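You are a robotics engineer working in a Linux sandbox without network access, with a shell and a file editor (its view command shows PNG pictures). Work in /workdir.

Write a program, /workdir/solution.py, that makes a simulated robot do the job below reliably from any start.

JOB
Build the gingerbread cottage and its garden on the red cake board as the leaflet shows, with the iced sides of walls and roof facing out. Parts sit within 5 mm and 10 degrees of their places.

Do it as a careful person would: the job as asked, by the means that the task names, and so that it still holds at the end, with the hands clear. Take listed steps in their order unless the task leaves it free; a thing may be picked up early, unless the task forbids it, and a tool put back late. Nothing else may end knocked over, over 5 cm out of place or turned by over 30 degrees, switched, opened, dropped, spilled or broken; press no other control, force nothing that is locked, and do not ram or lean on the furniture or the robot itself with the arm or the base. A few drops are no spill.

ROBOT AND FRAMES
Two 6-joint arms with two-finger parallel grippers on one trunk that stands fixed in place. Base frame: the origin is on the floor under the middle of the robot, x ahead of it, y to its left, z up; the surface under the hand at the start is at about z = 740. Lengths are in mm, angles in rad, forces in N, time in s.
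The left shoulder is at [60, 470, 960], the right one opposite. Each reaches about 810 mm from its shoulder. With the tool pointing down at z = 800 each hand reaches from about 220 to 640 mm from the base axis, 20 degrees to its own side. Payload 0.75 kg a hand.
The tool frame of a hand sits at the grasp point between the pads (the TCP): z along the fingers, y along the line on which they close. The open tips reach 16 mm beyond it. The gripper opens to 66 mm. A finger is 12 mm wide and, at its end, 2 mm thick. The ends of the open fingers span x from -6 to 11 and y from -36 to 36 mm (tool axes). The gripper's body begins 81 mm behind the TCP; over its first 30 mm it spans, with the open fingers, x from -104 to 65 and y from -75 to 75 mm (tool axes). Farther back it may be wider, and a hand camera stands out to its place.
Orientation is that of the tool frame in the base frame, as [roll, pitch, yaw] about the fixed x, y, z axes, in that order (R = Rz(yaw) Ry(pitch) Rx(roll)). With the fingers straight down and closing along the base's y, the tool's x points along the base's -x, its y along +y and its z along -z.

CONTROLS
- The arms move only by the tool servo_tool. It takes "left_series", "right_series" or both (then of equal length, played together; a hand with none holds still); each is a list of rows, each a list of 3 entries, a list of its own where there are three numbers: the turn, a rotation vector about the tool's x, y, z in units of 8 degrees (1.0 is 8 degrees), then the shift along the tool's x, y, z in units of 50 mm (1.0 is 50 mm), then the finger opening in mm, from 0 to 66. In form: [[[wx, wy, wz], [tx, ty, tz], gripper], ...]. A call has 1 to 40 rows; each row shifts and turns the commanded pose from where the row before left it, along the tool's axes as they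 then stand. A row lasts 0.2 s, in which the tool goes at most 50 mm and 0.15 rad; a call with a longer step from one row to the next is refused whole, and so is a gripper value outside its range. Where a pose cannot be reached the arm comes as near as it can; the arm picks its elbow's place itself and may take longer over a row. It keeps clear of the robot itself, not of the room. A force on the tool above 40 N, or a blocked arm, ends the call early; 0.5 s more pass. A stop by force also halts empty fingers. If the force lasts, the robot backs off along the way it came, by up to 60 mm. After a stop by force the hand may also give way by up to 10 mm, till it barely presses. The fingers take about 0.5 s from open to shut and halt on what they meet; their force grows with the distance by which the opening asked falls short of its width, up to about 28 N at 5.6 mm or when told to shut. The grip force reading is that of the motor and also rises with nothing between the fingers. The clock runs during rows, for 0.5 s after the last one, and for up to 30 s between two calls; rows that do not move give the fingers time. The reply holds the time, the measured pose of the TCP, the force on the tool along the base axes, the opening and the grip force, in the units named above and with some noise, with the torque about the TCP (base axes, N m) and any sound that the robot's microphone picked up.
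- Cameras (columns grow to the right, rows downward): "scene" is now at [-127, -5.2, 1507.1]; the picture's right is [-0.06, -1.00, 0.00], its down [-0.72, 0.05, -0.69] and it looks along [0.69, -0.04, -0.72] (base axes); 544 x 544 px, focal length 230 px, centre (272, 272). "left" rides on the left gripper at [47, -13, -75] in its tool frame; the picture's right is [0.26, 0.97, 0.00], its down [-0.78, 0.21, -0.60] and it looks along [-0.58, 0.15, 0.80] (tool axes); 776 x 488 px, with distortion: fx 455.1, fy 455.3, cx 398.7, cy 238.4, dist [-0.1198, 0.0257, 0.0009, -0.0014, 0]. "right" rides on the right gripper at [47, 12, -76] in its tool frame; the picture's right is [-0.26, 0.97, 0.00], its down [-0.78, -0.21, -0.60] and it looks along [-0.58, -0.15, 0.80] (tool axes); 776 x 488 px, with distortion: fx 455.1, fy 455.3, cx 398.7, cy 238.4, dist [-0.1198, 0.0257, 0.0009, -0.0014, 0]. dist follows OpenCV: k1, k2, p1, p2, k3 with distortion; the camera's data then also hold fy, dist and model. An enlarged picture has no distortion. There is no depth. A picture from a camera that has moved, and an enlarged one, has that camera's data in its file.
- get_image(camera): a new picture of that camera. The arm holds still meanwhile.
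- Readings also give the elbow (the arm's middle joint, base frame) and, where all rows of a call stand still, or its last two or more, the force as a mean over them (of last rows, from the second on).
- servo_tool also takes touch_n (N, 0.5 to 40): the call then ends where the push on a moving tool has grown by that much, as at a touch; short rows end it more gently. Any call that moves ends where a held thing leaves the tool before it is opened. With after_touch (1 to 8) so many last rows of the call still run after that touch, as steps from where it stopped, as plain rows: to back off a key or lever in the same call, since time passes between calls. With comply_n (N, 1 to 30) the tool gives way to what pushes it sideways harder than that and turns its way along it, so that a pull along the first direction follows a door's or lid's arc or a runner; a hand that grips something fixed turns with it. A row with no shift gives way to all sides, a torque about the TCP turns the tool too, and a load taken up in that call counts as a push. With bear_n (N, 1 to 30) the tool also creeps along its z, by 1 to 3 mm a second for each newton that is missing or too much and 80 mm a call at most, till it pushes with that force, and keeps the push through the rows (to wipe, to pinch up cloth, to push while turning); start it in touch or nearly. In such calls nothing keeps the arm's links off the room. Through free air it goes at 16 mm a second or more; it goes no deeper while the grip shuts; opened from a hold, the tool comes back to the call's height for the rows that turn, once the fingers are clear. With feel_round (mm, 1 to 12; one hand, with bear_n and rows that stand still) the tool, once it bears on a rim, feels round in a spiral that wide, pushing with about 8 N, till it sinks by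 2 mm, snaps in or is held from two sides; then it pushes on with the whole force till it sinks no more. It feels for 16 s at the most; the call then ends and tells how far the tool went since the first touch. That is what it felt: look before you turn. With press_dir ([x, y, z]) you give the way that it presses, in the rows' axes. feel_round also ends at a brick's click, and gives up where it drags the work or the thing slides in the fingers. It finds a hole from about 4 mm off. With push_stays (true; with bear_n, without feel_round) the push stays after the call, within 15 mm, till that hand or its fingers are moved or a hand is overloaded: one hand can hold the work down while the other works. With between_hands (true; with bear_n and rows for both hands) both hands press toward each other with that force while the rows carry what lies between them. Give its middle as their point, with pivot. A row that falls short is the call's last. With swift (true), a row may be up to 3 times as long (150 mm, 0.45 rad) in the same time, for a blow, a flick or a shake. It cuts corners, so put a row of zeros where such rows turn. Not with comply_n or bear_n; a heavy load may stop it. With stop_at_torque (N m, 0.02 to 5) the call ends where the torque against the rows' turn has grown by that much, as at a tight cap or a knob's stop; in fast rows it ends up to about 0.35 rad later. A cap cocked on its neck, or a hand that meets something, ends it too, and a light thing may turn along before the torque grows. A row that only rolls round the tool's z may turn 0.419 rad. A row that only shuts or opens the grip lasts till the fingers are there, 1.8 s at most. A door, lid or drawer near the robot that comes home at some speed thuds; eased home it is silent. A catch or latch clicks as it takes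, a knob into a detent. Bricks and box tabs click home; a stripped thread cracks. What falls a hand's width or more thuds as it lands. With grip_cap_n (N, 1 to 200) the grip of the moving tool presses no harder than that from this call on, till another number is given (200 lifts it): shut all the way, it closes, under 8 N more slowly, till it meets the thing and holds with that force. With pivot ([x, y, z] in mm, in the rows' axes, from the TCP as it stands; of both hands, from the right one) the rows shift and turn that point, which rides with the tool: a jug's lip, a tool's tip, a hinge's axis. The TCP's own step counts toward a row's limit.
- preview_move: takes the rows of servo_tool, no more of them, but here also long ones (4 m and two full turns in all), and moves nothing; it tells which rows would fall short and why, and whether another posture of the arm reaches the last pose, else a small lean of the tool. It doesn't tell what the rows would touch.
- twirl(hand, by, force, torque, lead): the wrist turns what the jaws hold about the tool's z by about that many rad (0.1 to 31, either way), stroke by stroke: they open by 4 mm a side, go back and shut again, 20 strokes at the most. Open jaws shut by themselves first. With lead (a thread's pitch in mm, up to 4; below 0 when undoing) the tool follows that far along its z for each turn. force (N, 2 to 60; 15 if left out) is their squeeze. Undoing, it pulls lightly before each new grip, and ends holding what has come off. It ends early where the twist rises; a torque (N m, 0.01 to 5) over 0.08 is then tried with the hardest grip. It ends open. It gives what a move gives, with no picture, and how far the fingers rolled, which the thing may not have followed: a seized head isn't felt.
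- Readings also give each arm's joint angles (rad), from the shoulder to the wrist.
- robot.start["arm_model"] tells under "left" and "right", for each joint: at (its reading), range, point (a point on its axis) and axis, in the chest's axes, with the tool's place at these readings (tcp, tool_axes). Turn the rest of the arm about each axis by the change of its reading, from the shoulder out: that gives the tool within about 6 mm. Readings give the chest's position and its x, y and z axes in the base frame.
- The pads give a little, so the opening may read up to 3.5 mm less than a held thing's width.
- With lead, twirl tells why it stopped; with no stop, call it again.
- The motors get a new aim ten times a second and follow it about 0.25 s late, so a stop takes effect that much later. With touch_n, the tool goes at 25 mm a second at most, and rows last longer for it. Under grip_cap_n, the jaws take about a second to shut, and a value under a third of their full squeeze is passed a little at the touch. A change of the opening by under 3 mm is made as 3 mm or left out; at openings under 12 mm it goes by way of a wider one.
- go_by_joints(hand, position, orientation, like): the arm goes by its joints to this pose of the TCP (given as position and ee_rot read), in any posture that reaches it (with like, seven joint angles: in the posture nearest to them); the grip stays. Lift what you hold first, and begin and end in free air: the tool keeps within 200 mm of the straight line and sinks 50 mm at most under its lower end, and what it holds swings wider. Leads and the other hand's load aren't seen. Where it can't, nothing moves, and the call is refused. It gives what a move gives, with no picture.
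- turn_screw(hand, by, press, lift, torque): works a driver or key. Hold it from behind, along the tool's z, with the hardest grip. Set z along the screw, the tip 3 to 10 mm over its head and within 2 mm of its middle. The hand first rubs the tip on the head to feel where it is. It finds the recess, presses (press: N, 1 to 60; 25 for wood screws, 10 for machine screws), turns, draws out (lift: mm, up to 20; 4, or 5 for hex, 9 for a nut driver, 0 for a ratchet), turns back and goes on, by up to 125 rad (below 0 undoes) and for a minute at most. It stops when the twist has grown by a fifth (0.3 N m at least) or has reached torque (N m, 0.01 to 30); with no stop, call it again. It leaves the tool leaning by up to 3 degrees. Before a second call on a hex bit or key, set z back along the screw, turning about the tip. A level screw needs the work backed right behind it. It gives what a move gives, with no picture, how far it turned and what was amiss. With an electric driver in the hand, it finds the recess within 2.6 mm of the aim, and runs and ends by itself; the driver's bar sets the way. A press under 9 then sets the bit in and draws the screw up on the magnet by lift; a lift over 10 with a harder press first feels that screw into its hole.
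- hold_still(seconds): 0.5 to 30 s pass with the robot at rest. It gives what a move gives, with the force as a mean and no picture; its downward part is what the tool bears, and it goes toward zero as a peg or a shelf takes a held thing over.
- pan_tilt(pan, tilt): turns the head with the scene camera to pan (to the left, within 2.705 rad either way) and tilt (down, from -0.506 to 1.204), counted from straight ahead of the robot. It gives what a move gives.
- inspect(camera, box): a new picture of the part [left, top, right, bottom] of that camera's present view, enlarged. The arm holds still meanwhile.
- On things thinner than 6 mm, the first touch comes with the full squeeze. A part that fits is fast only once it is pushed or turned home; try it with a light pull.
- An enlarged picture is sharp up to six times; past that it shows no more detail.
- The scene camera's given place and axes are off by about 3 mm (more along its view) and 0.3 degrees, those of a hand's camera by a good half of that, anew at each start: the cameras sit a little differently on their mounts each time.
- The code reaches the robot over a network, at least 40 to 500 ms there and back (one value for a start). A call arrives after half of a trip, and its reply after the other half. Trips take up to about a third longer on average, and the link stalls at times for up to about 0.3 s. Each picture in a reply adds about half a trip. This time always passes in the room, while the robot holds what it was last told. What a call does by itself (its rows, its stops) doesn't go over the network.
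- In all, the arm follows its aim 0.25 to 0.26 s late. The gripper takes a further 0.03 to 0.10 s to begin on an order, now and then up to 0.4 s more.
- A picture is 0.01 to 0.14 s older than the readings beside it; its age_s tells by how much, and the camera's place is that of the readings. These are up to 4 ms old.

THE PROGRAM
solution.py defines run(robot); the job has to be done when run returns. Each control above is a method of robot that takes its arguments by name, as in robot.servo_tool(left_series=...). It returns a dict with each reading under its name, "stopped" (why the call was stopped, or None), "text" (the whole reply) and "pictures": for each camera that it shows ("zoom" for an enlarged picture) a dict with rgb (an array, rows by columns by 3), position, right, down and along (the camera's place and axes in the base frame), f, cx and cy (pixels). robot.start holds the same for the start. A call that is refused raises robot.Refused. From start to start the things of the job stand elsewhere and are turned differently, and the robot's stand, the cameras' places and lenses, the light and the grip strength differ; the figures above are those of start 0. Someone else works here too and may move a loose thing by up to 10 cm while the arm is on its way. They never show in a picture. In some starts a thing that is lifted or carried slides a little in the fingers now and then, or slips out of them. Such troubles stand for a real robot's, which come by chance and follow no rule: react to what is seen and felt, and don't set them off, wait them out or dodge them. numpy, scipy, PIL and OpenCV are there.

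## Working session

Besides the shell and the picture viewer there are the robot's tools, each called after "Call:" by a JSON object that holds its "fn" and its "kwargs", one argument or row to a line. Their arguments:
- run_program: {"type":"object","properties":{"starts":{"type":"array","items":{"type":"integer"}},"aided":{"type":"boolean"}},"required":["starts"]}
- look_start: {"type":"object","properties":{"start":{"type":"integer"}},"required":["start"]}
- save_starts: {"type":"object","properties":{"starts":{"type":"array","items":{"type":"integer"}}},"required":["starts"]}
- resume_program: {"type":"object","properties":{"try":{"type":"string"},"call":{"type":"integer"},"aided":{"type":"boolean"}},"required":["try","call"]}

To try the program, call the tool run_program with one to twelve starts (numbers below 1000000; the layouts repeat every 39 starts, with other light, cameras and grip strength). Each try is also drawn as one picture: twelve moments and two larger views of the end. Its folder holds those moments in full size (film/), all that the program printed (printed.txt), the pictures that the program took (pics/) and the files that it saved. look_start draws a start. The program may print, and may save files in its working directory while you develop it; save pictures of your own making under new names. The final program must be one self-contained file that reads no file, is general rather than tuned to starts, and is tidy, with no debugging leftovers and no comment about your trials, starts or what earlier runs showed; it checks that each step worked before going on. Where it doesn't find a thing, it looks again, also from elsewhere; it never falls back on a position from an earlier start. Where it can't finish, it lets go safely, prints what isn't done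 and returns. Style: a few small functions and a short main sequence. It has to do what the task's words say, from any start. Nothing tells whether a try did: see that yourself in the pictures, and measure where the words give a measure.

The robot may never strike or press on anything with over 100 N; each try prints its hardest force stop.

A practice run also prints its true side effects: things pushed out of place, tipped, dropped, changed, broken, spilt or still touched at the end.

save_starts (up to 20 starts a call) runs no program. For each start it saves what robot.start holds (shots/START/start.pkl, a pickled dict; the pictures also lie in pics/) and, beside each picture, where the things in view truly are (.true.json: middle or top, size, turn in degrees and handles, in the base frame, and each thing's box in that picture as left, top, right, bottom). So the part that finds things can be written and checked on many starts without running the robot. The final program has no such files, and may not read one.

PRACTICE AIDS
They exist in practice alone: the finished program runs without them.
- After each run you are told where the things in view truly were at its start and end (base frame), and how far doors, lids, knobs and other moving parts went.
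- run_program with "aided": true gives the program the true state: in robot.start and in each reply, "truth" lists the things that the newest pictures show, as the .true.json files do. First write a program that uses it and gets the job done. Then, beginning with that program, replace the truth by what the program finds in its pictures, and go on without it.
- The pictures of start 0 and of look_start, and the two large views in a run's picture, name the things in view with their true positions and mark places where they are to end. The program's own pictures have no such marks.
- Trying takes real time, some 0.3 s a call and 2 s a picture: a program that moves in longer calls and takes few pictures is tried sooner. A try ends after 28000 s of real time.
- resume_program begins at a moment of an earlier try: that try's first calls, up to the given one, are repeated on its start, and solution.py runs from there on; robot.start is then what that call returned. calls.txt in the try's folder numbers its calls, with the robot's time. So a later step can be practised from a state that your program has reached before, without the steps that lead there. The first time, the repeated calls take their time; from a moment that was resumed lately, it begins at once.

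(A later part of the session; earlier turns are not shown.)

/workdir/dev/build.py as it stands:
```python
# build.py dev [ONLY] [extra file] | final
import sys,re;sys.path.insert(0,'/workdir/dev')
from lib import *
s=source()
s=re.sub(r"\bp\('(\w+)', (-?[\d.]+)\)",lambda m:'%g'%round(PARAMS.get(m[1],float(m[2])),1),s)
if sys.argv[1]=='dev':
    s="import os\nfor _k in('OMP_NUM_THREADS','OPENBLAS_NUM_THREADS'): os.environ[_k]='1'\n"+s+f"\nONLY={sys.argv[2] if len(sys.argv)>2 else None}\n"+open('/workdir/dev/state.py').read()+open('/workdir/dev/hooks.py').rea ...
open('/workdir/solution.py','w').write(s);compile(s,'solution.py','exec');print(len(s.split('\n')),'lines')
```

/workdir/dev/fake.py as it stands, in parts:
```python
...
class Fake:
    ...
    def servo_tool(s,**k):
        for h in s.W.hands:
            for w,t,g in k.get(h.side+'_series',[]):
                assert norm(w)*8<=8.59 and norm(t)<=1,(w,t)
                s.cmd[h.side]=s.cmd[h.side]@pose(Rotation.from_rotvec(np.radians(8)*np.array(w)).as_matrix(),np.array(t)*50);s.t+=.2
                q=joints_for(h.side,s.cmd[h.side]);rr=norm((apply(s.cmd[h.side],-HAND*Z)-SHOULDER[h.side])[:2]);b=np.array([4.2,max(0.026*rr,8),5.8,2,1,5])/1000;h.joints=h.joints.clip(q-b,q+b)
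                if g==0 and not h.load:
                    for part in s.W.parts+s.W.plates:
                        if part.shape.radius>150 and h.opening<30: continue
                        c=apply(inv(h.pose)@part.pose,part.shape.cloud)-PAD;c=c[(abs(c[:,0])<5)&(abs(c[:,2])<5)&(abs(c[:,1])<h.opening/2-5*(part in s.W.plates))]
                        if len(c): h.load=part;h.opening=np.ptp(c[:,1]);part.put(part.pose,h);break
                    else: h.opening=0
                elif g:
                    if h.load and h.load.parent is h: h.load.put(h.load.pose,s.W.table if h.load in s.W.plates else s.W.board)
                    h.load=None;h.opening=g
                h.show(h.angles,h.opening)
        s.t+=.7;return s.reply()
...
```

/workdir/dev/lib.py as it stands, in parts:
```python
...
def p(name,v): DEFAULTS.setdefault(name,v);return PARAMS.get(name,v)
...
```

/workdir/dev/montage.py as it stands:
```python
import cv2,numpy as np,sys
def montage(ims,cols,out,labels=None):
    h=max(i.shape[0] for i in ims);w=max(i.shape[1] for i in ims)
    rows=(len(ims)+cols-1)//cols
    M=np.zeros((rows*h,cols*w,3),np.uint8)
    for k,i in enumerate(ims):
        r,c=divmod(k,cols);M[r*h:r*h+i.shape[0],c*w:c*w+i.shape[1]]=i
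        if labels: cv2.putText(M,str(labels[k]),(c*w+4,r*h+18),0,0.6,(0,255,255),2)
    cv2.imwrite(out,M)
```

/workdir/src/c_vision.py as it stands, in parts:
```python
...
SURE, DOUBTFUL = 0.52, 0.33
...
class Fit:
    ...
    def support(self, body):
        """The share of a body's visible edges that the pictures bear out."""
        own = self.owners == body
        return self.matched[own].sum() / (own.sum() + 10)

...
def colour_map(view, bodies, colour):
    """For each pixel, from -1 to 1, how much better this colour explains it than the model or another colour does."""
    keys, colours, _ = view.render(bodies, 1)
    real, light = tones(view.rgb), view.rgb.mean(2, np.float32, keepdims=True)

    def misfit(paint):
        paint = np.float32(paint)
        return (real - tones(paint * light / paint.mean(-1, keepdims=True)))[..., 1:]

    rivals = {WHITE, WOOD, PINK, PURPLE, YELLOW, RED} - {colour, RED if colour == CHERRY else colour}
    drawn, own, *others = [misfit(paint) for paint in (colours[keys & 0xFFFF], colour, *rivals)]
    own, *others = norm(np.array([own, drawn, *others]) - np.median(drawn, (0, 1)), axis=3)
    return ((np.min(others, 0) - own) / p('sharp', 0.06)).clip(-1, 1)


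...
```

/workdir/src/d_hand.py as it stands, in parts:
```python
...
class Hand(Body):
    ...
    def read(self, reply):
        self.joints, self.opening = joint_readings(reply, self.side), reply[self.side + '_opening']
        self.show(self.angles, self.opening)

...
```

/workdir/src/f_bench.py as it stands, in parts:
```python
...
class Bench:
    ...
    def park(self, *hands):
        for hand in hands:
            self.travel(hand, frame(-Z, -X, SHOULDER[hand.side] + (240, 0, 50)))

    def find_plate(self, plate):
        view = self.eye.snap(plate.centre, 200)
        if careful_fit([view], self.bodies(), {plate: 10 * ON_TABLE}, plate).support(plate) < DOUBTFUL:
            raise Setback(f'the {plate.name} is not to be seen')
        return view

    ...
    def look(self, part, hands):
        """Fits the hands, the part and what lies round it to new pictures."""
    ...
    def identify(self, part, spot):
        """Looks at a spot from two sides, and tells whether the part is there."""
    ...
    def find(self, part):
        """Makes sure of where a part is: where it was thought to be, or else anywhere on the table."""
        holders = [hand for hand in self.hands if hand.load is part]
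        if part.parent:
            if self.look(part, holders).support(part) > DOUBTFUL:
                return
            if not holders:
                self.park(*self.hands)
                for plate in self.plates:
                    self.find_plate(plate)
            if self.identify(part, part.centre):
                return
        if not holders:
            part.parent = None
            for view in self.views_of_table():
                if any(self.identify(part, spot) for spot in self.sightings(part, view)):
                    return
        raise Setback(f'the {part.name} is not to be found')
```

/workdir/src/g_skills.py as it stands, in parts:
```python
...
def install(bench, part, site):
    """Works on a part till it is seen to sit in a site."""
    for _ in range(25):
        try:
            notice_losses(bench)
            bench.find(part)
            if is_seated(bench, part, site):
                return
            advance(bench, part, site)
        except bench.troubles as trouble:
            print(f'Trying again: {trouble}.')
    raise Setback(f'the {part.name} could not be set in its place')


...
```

```bash
cd /workdir && grep -n -A14 "drag board" tmp/fake/dev.log | head -40 | cut -c1-220; cat dev/lib.py dev/pt.py dev/pt2.py; cat dev/params.json | head -c 1500
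```

```text
53:[56 79s] drag board
54-[59 92s]    travel right to [478.4 -84.9 824. ] z [ -0.   0. -10.] left [ 2.1 -2.9 -3.8 -0.1  0.4 -1.1] q [  7.   9.   9.   0.  14. -24.] bias [ 0.9  0.7 -0.5 -2.5 -1.3  0.1] cpu 0.4
55-[61 92s]    fit board sup 0.99 agr 0.98 0.98 w1 cpu 0.2 moved [-0. -0. -0. -0. -0. -0.] right [ 0.3 -0.   0.3  0.   0.  -0. ] 
56-[62 95s]    steer right [ -2.5   2.9 -29.4   0.1  -0.5   1.1] left [-0.8  1.5  0.1  0.  -0.1  0.5] calls 1
57-[63 96s]    home right left [ 0.3  0.3  0.1 -0.3 -0.4  0.2] calls 2
58-[65 96s]    fit board sup 0.99 agr 0.97 0.98 w1 cpu 0.2 moved [-0. -0.  0.  0. -0. -0.] right [-0. -0.  0. -0.  0. -0.] 
59-[66 98s]    steer right [ -0.1  -0.4 -22.1   0.3   0.4  -0.2] left [-0.  -0.   0.   0.   0.  -0.1] calls 1
60-[66 98s]    home right left [-0.   0.  -0.   0.   0.  -0.1] calls 1
61-[68 98s]    fit board sup 0.99 agr 0.97 0.98 w1 cpu 0.2 moved [ 0. -0. -0. -0.  0.  0.] right [-0.  -0.   0.  -0.  -0.   0.1] 
62-[69 100s]    shut right 47.57733829139756
63-[71 104s]    steer right [ 2.2 -2.9 51.2 -0.1  0.4 -1.1] left [ 0.  0.  0. -0. -0.  0.] calls 1
64-[71 104s] SETBACK drag the fingers missed the board
65-[72 112s]    travel right to [ 300. -470. 1010.] z [ -0.  -0. -10.] left [ 1.9  1.1 -0.2  0.   0.1  0.6] q [-0. -4. 21.  0. 14. -0.] bias [ 0.9  0.7 -0.6 -2.5 -1.1  0. ] cpu 0.4
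66-[73 112s]    fit board sup 0.99 agr 0.98 w1 cpu 0.1 moved [-0.  0.  0.  0.  0.  0.]  
67-[73 112s] plate board at [585. -85.] off home [-0. -0.  0.  0.  0. -0.]
68:[73 112s] drag board
69-[74 119s]    travel right to [478.4 -84.9 824. ] z [ -0.   0. -10.] left [ 2.  -4.1  4.7  0.1 -0.1 -1. ] q [  7.   9.   9.   0.  14. -24.] bias [ 0.9  0.7 -0.6 -2.5 -1.1  0. ] cpu 0.4
70-[76 119s]    fit board sup 0.99 agr 0.98 0.98 w1 cpu 0.2 moved [-0. -0. -0. -0. -0. -0.] right [ 0.1  0.  -0.   0.   0.  -0.1] 
71-[77 122s]    steer right [ -2.1   4.1 -37.7  -0.1   0.1   1.1] left [-0.9  1.9 -1.9  0.   0.   0.5] calls 1
72-[78 123s]    home right left [-0.   0.1 -0.  -0.6 -0.1  0.2] calls 2
73-[80 123s]    fit board sup 0.99 agr 0.97 0.98 w1 cpu 0.2 moved [-0.  0.  0.  0. -0.  0.] right [-0.1  0.   0.  -0.   0.   0. ] 
74-[81 125s]    steer right [  0.1  -0.2 -22.    0.6   0.1  -0.3] left [-0.  -0.  -0.   0.   0.  -0.1] calls 1
75-[81 125s]    home right left [-0.  -0.  -0.   0.   0.  -0.1] calls 1
76-[83 125s]    fit board sup 0.99 agr 0.97 0.98 w1 cpu 0.2 moved [ 0.  0. -0. -0.  0. -0.] right [-0.  -0.   0.   0.  -0.   0.1] 
77-[84 127s]    shut right 47.5764505273163
78-[86 132s]    steer right [ 2.  -4.1 59.7  0.1 -0.1 -1. ] left [-0.  0.  0.  0. -0.  0.] calls 1
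79-[86 132s] SETBACK drag the fingers missed the board
80-[87 139s]    travel right to [ 300. -470. 1010.] z [ -0.  -0. -10.] left [ 2.   1.  -0.2 -0.   0.1  0.6] q [-0. -4. 21.  0. 14. -0.] bias [ 0.9  0.7 -0.7 -2.5 -1.1  0. ] cpu 0.4
81-[88 139s]    fit board sup 0.99 agr 0.98 w1 cpu 0.1 moved [0. 0. 0. 0. 0. 0.]  
82-[88 139s] plate board at [585. -85.] off home [-0. -0. -0.  0.  0. -0.]
83:[88 139s] drag board
84-[89 146s]    travel right to [478.4 -84.9 824. ] z [ -0.   0. -10.] left [ 2.  -4.2  4.6  0.1 -0.1 -1. ] q [  7.   9.   9.   0.  14. -24.] bias [ 0.9  0.7 -0.7 -2.5 -1.1  0. ] cpu 0.4
85-[91 146s]    fit board sup 0.99 agr 0.98 0.98 w1 cpu 0.2 moved [-0. -0. -0. -0. -0. -0.] right [ 0.1 -0.  -0.   0.   0.  -0.1] 
86-[92 149s]    steer right [ -2.1   4.2 -37.5  -0.1   0.1   1.1] left [-0.8  1.9 -1.8 -0.   0.   0.5] calls 1
87-[93 150s]    home right left [-0.   0.1 -0.  -0.6 -0.1  0.2] calls 2
88-[95 150s]    fit board sup 0.99 agr 0.97 0.98 w1 cpu 0.2 moved [-0. -0.  0.  0. -0.  0.] right [-0.1 -0.   0.  -0.   0.   0. ] 
89-[96 152s]    steer right [  0.1  -0.2 -22.    0.6   0.1  -0.3] left [-0. -0. -0.  0.  0. -0.] calls 1
90-[96 152s]    home right left [-0. -0. -0.  0.  0. -0.] calls 1
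91-[98 152s]    fit board sup 0.99 agr 0.97 0.98 w1 cpu 0.2 moved [ 0.  0. -0. -0.  0. -0.] right [-0.  0.  0.  0. -0.  0.] 
92-[99 154s]    shut right 47.57609628434243
import os
for k in('OMP_NUM_THREADS','OPENBLAS_NUM_THREADS'): os.environ[k]='1'
# loads src/*.py into one namespace with tunable parameters
import glob,json,os,sys,pickle,time
import numpy as np,cv2
sys.path.insert(0,'/workdir/dev')
from montage import montage
from vt import load,tagged
PF='/workdir/dev/params.json'
PARAMS=json.load(open(PF)) if os.path.exists(PF) else {}
DEFAULTS={}
def p(name,v): DEFAULTS.setdefault(name,v);return PARAMS.get(name,v)
def source(which='abcdefgh'): return ''.join(open(f).read() for f in sorted(glob.glob('/workdir/src/*.py')) if os.path.basename(f)[0] in which)
def use(ns,which='abc'): ns['p']=p;exec(compile(source(which),'src','exec'),ns)
def campose(c): 
    M=np.eye(4);U,_,V=np.linalg.svd(np.array([c['right'],c['down'],c['along']]).T);M[:3,:3]=U@V;M[:3,3]=c['position'];return M
def overlay(view,bodies,zoom=1,crop=None):
    import copy
    v=copy.copy(view);v.focal=view.focal*zoom;v.centre=view.centre*zoom;v.size=view.size*zoom
    keys,colours,owners=v.render(bodies,1);c=colours[keys&0xFFFF]
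    im=cv2.resize(view.rgb,None,fx=zoom,fy=zoom,interpolation=cv2.INTER_CUBIC)[...,::-1].copy()
    o=owners[keys&0xFFFF]
    e=np.zeros(keys.shape,bool);e[:-1]|=(np.abs(c[1:]-c[:-1]).max(2)>14)|(o[1:]!=o[:-1]);e[:,:-1]|=(np.abs(c[:,1:]-c[:,:-1]).max(2)>14)|(o[:,1:]!=o[:,:-1])
    im[e]=(im[e]*.3+np.array([255,255,0])*.7).astype(np.uint8)
    return im
import sys;sys.path.insert(0,'/workdir/dev')
from lib import *
np.set_printoptions(precision=2,suppress=True,linewidth=200)
use(globals(),'abcdefg')
class R:
    Refused=KeyError
    def __init__(s,n): s.start=pickle.load(open(f'/workdir/shots/{n}/start.pkl','rb'))
LAY=pickle.load(open('/workdir/dev/layouts.pkl','rb'))
def setup(n,bx=None,rx=None,tx=None,B=None):
    B=B or Bench(R(n));L=LAY[n];b=L['board'].copy();b[:2,3]=np.round((b[:2,3]-[35,15])/50)*50+[35,15]
    B.fixtures[1].local=b.copy();r=L['rack'].copy();t=L['tray'].copy()
    if bx: b[0,3]=min(b[0,3],bx)
    if rx: r[0,3]=min(r[0,3],rx)
    if tx: t[0,3]=min(t[0,3],tx)
    for p_,m in zip(B.plates,(b,r,t)): p_.put(m,B.table);p_.site.local=m
    def place(part,t):
        part.put(shift(*t['centre'])@turn(Z,t['yaw'])@turn(Y,t['tilt'])@shift(*-part.shape.middle),B.table)
    lol=[t for t in L['truth'] if 'lolli' in t['name']];gum=[t for t in L['truth'] if 'gum' in t['name']]
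    for part,t in zip([p_ for p_ in B.parts if 'lolli' in p_.name],lol): place(part,t)
    for part,t in zip([p_ for p_ in B.parts if 'gum' in p_.name],gum): place(part,t)
    return B
def report(B,part):
    try: plan,site=B.plan(part,part.site)
    except Setback:
        P=Planner(part,part.site,B.hands,Obstacles(B.bodies(part,*B.hands)),None)
        pk=min(access(h,part.pose@part.turns,part.grasps,LIFT*Z,P.obstacles).min() for h in B.hands);e=min(v.min() for v in P.endings.values())
        return 'XX('+'p'*bool(pk==np.inf)+'e'*bool(e==np.inf)+')'
    return plan.hold.hand.side[0]+('>' if plan.taker else '')+('S' if site is not part.site else '')+f'{plan.cost:.1f}'
if __name__=='__main__':
    lim=eval(sys.argv[2])
    for n in eval(sys.argv[1]):
        t0=time.time();B=setup(n,*lim);o=[]
        for part in B.parts:
            if part.parent: o.append(part.name.split()[0][:4]+':'+report(B,part))
            part.put(part.site.pose,B.board)
        print(n,B.board.pose[:2,3],' '.join(o),f'{time.time()-t0:.0f}s',flush=True)
# planner on the sweets, with the board drawn near and all before them built
from pt import *
for n in eval(sys.argv[1]):
    t0=time.time();B=setup(n,440,440,eval(sys.argv[2]));o=[]
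    for i,part in enumerate(B.parts):
        if part.parent and (i in (11,12) or i>14): o.append(part.name.split()[0][:4]+f'({np.degrees(np.arccos(part.pose[2,2])):.0f}):'+report(B,part))
        part.put(part.site.pose,B.board)
    print(n,B.tray.pose[:2,3],' '.join(o),f'{time.time()-t0:.0f}s',flush=True)
{"bar_w": 5.4, "bar_b": 2.05, "eave": 55.52, "house": 45.84, "doorx": -23.52, "doory": -18.97, "tx0": 85.96, "ty": 107.96, "tx1": 15.76, "ly": 95.21, "lx": -46.33, "fy": 97.09, "fx": -102.68, "rx0": -61.58, "rx1": -103.62, "ry": 30.07, "slots_y": -18.94, "ttx": 69.62, "tcy": 49.95, "tcy2": -30.2, "tcx": -0.23, "trx": -124.6, "try": 24.93, "try0": 0.21, "fi6": 4.73, "fi7": 19.07, "fz1": -51.16, "fx1": -26.93, "fx2": 26.91, "fi4": 4.63, "fi5": 22.13, "fz2": -43.43, "fx3": -24.71, "fx4": 28.19, "fz3": -32.39, "fx5": -21.08, "fx6": 20.01, "fi2": 4.23, "fi3": 19.53, "fz4": 16.8, "fx7": -1.9, "fx8": 7.83, "fi0": 0, "fi1": 1.6, "rail_l": 73.23, "play": 1.07, "rail_h": 8.9, "bar_d": 2.51, "stop_l": 12.74, "stop_s": 131.48, "stop_h": 8.97, "bl": 248.9, "bw": 279.42, "door_h": 11.23, "lap": 5.84, "trw": 8.97, "tree_h": 11.96, "fence_h": 11.33, "c0": 9.61, "c1": 7.89, "c2": 3.45, "c_h": 16.28, "r0": 13.93, "r1": 12.88, "r2": 9.77, "r3": 10.0, "r_h": 5.35, "hw": 6.1, "hb": 2.07, "h0": 12.33, "h1": 20.02, "h2": 12.85, "rox": 0.63, "rl": 318.8, "rw": 227.3, "h3": 12.82, "h4": 5.24, "toy0": -0.33, "tl": 297.99, "tw": 229.13, "h5": 12.54, "h6": 12.44, "tc0": 7.97, "tc1": 6.7, "tc_h": 16.32, "tr_0": 12.94, "tr_1": 9.49, "tr_h": 4.19, "wslot": 31.97, "slot_w": 3.66, "wwx": 18.87, "wwz": 34.62, "wwh": 10.97, "ice_w": 1.12, "ice_h": 0.62, "notchx": 7.85, "notchz": 86.07, "holew": 4.54, "hole0": 37.93, "hole1": 57.44, "scz": 14.12, "scd": 16.2, "scr": 7.98, "tab0": 51.39, "tab1": 35.95, "tabh":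 1
```

```bash
cd /workdir && python - <<'E'
s=open('dev/fake.py').read()
s=s.replace("if len(c): h.load=part;h.opening=np.ptp(c[:,1]);","if len(c): h.load=part;h.opening=part.grasps.widths[0] if part in s.W.plates else np.ptp(c[:,1]);")
open('dev/fake.py','w').write(s)
s=open('src/c_vision.py').read().replace("p('sharp', 0.06)","0.06");open('src/c_vision.py','w').write(s)
E
python dev/build.py dev None && (time timeout 560 python dev/fake.py 0 | tail -20); grep -E "=====|plan|identify|SETBACK|!!|plate |Error|END" tmp/fake/dev.log | cut -c1-150 | head -90
```

```text
1870 lines
Stopped: the chimney could not be set in its place.
[4 7s] plate board at [585. -85.] off home [585. -85. 752.   0.   0.   0.]
[5 7s] plate rack at [573.8 212.1] off home [573.8 212.1 752.    0.   -0.    3. ]
[6 7s] plate tray at [ 575.4 -375. ] off home [ 575.4 -375.   752.    -0.    -0.     0. ]
[29 24s] identify lollipop True at [ 432.  -261.9  756. ] tilt 104 on table cpu 3.4 
[34 34s] identify lollipop True at [ 719.9 -408.9  759. ] tilt 81 on table cpu 3.5 
[41 46s] identify purple gumdrop True at [ 572.9 -359.   762. ] tilt 0 on tray cpu 6.5 
[46 58s] identify purple gumdrop True at [ 614.  -336.   761.9] tilt 0 on tray cpu 7.3 
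[51 69s] identify yellow gumdrop True at [ 479.8 -468.4  761.9] tilt 1 on tray cpu 6.5 
[56 81s] identify yellow gumdrop True at [ 474.6 -439.9  761.8] tilt 0 on tray cpu 6.0 
[75 122s] plate board at [439.9 -85. ] off home [-145.1   -0.1    0.     0.     0.     0.1]
[76 122s] plan side wall left cost 4.1 pad [27.3  0.  57.1] w 6.0   cpu 1.7
[91 138s] plan side wall left cost 0.8 pad [27.3  0.  57.1] w 6.0   cpu 0.0
[116 159s] ===== 0 side wall 38s [-0.  -0.3 -1.  -0.   0.1 -0.4]
[120 168s] plate board at [439.9 -85. ] off home [-145.1   -0.     0.     0.     0.     0.1]
[121 168s] plate rack at [573.9 212.1] off home [ 0.  0. -0.  0. -0.  0.]
[122 168s] plate tray at [ 575.3 -375. ] off home [ 0. -0. -0. -0.  0. -0.]
[126 173s] identify side wall True at [493.7 187.9 784.9] tilt 0 on rack cpu 5.5 
[126 173s] plan side wall left cost 5.6 pad [ 9.4  0.  46.3] w 6.0 -> pad [-56.1   0.   26.6]  cpu 2.0
[141 191s] plan side wall left cost 5.0 pad [ 9.4  0.  46.2] w 6.0 -> pad [-56.1   0.   26.6]  cpu 1.3
[164 218s] plan side wall right cost 0.1 pad [-56.1   0.   26.6] w 6.0   cpu 0.0
[189 247s] ===== 1 side wall 88s [-0.1 -0.1 -1.   0.1  0.1  0.1]
[209 288s] plate rack at [440.  212.2] off home [-133.9    0.1    0.    -0.    -0.     0. ]
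[210 288s] plan door gable left cost 1.0 pad [-9.4  0.  83.3] w 6.0   cpu 1.5
[225 305s] plan door gable left cost 0.0 pad [-9.4  0.  83.2] w 6.0   cpu 0.0
[261 330s] ===== 2 door gable 41s [-0.  0. -2.  0. -0. -0.]
[262 330s] plan window gable left cost 5.6 pad [-9.4  0.  83.3] w 6.0 -> pad [-29.3   0.   78.3]  cpu 1.7
[277 352s] plan window gable left cost 5.1 pad [-9.5 -0.  83.3] w 6.0 -> pad [-29.3   0.   78.3]  cpu 0.6
[300 381s] plan window gable right cost 0.0 pad [-29.2   0.   78.3] w 6.0   cpu 0.0
[338 416s] ===== 3 window gable 86s [ 0.1  0.  -2.1 -0.   0.  -0. ]
[339 416s] plan door left cost 1.2 pad [-3.4  0.  28.3] w 6  STOPOVER cpu 6.0
[355 439s] plan door left cost 0.0 pad [ 3.3 -0.  28.2] w 6  STOPOVER cpu 2.8
[380 461s] plan door right cost 1.3 pad [ 3.4 -0.  28.3] w 6   cpu 2.3
[396 484s] plan door right cost 0.0 pad [-3.3 -0.  28.3] w 6   cpu 0.0
[421 514s] ===== 4 door 98s [-0.2 -0.  -1.1  0.5  0.3 -0.1]
[422 514s] plan roof panel right cost 4.6 pad [60.   0.  67.3] w 6.0   cpu 1.0
[437 538s] plan roof panel right cost 0.6 pad [60.   0.  67.3] w 6.0   cpu 0.0
[461 565s] ===== 5 roof panel 52s [-0.1 -0.6 -2.8  0.   0.   0. ]
[462 565s] plan roof panel left cost 4.2 pad [-60.    0.   67.3] w 6.0   cpu 1.6
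[479 596s] plan roof panel left cost 0.2 pad [-60.    0.   67.2] w 6.0   cpu 0.0
[505 626s] ===== 6 roof panel 61s [-0.1  0.7 -2.7  0.   0.   0. ]
[506 626s] plan chimney left cost 0.4 pad [ 0.  0. 25.] w 25   cpu 1.2
[523 653s] plan chimney left cost 0.0 pad [-0.  0. 25.] w 25   cpu 0.0
[547 675s] plan chimney right cost 0.0 pad [ 0.  0. 20.] w 31   cpu 1.3
[563 695s] plan chimney right cost 0.0 pad [-0. -0. 20.] w 31   cpu 0.0
[586 712s] plan chimney right cost 0.0 pad [ 0.  0. 20.] w 31   cpu 1.3
[599 727s] plan chimney right cost 0.0 pad [-0.  -0.  20.1] w 31   cpu 0.0
[621 743s] plan chimney right cost 0.0 pad [ 0.  0. 20.] w 31   cpu 1.2
[634 757s] plan chimney right cost 0.0 pad [-0.  -0.1 20. ] w 31   cpu 0.0
[656 774s] plan chimney right cost 0.0 pad [ 0.  0. 20.] w 31   cpu 1.3
[669 790s] plan chimney right cost 0.0 pad [-0.  -0.  20.1] w 31   cpu 0.0
[691 806s] plan chimney right cost 0.0 pad [ 0.  0. 20.] w 31   cpu 1.2
[704 822s] plan chimney right cost 0.0 pad [-0.  -0.1 20. ] w 31   cpu 0.0
[726 838s] plan chimney right cost 0.0 pad [ 0.  0. 20.] w 31   cpu 1.2
[739 854s] plan chimney right cost 0.0 pad [-0.  -0.1 20. ] w 31   cpu 0.0
[761 871s] plan chimney right cost 0.0 pad [ 0.  0. 20.] w 31   cpu 1.3
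[774 886s] plan chimney right cost 0.0 pad [-0. -0. 20.] w 31   cpu 0.0
[796 903s] plan chimney right cost 0.0 pad [ 0.  0. 20.] w 31   cpu 1.3
[809 919s] plan chimney right cost 0.0 pad [ 0. -0. 20.] w 31   cpu 0.0
[831 935s] plan chimney right cost 0.0 pad [ 0.  0. 20.] w 31   cpu 1.3
[844 950s] plan chimney right cost 0.0 pad [-0.  -0.  20.1] w 31   cpu 0.0
[866 966s] plan chimney right cost 0.0 pad [ 0.  0. 20.] w 31   cpu 1.2
[879 981s] plan chimney right cost 0.0 pad [-0. -0. 20.] w 31   cpu 0.0
[901 997s] plan chimney right cost 0.0 pad [ 0.  0. 20.] w 31   cpu 1.3
[914 1012s] plan chimney right cost 0.0 pad [-0.  -0.  20.1] w 31   cpu 0.0
[936 1027s] plan chimney right cost 0.0 pad [ 0.  0. 20.] w 31   cpu 1.3
[948 1050s] END cpu 199.347755815
real	3m21.735s
user	3m17.763s
sys	0m1.689s
```

```bash
cd /workdir && python - <<'E'
s=open('src/f_bench.py').read()
old=s[s.index("        holders = [hand for hand in self.hands if hand.load is part]\n        if part.parent:"):s.index("        if not holders:\n            part.parent = None")]
new='''        holders = [hand for hand in self.hands if hand.load is part]

        def is_seen():
            return self.look(part, holders).support(part) > DOUBTFUL

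        if part.parent and is_seen():
            return
        if part.parent and not holders:
            self.park(*self.hands)
            for plate in self.plates:
                self.find_plate(plate)
        if part.parent and (is_seen() or self.identify(part, part.centre)):
            return
'''
s=s.replace(old,new);open('src/f_bench.py','w').write(s)
s=open('src/g_skills.py').read()
s=s.replace("for _ in range(25):","for _ in range(14):");open('src/g_skills.py','w').write(s)
E
python dev/build.py dev None
```

```text
1873 lines
```

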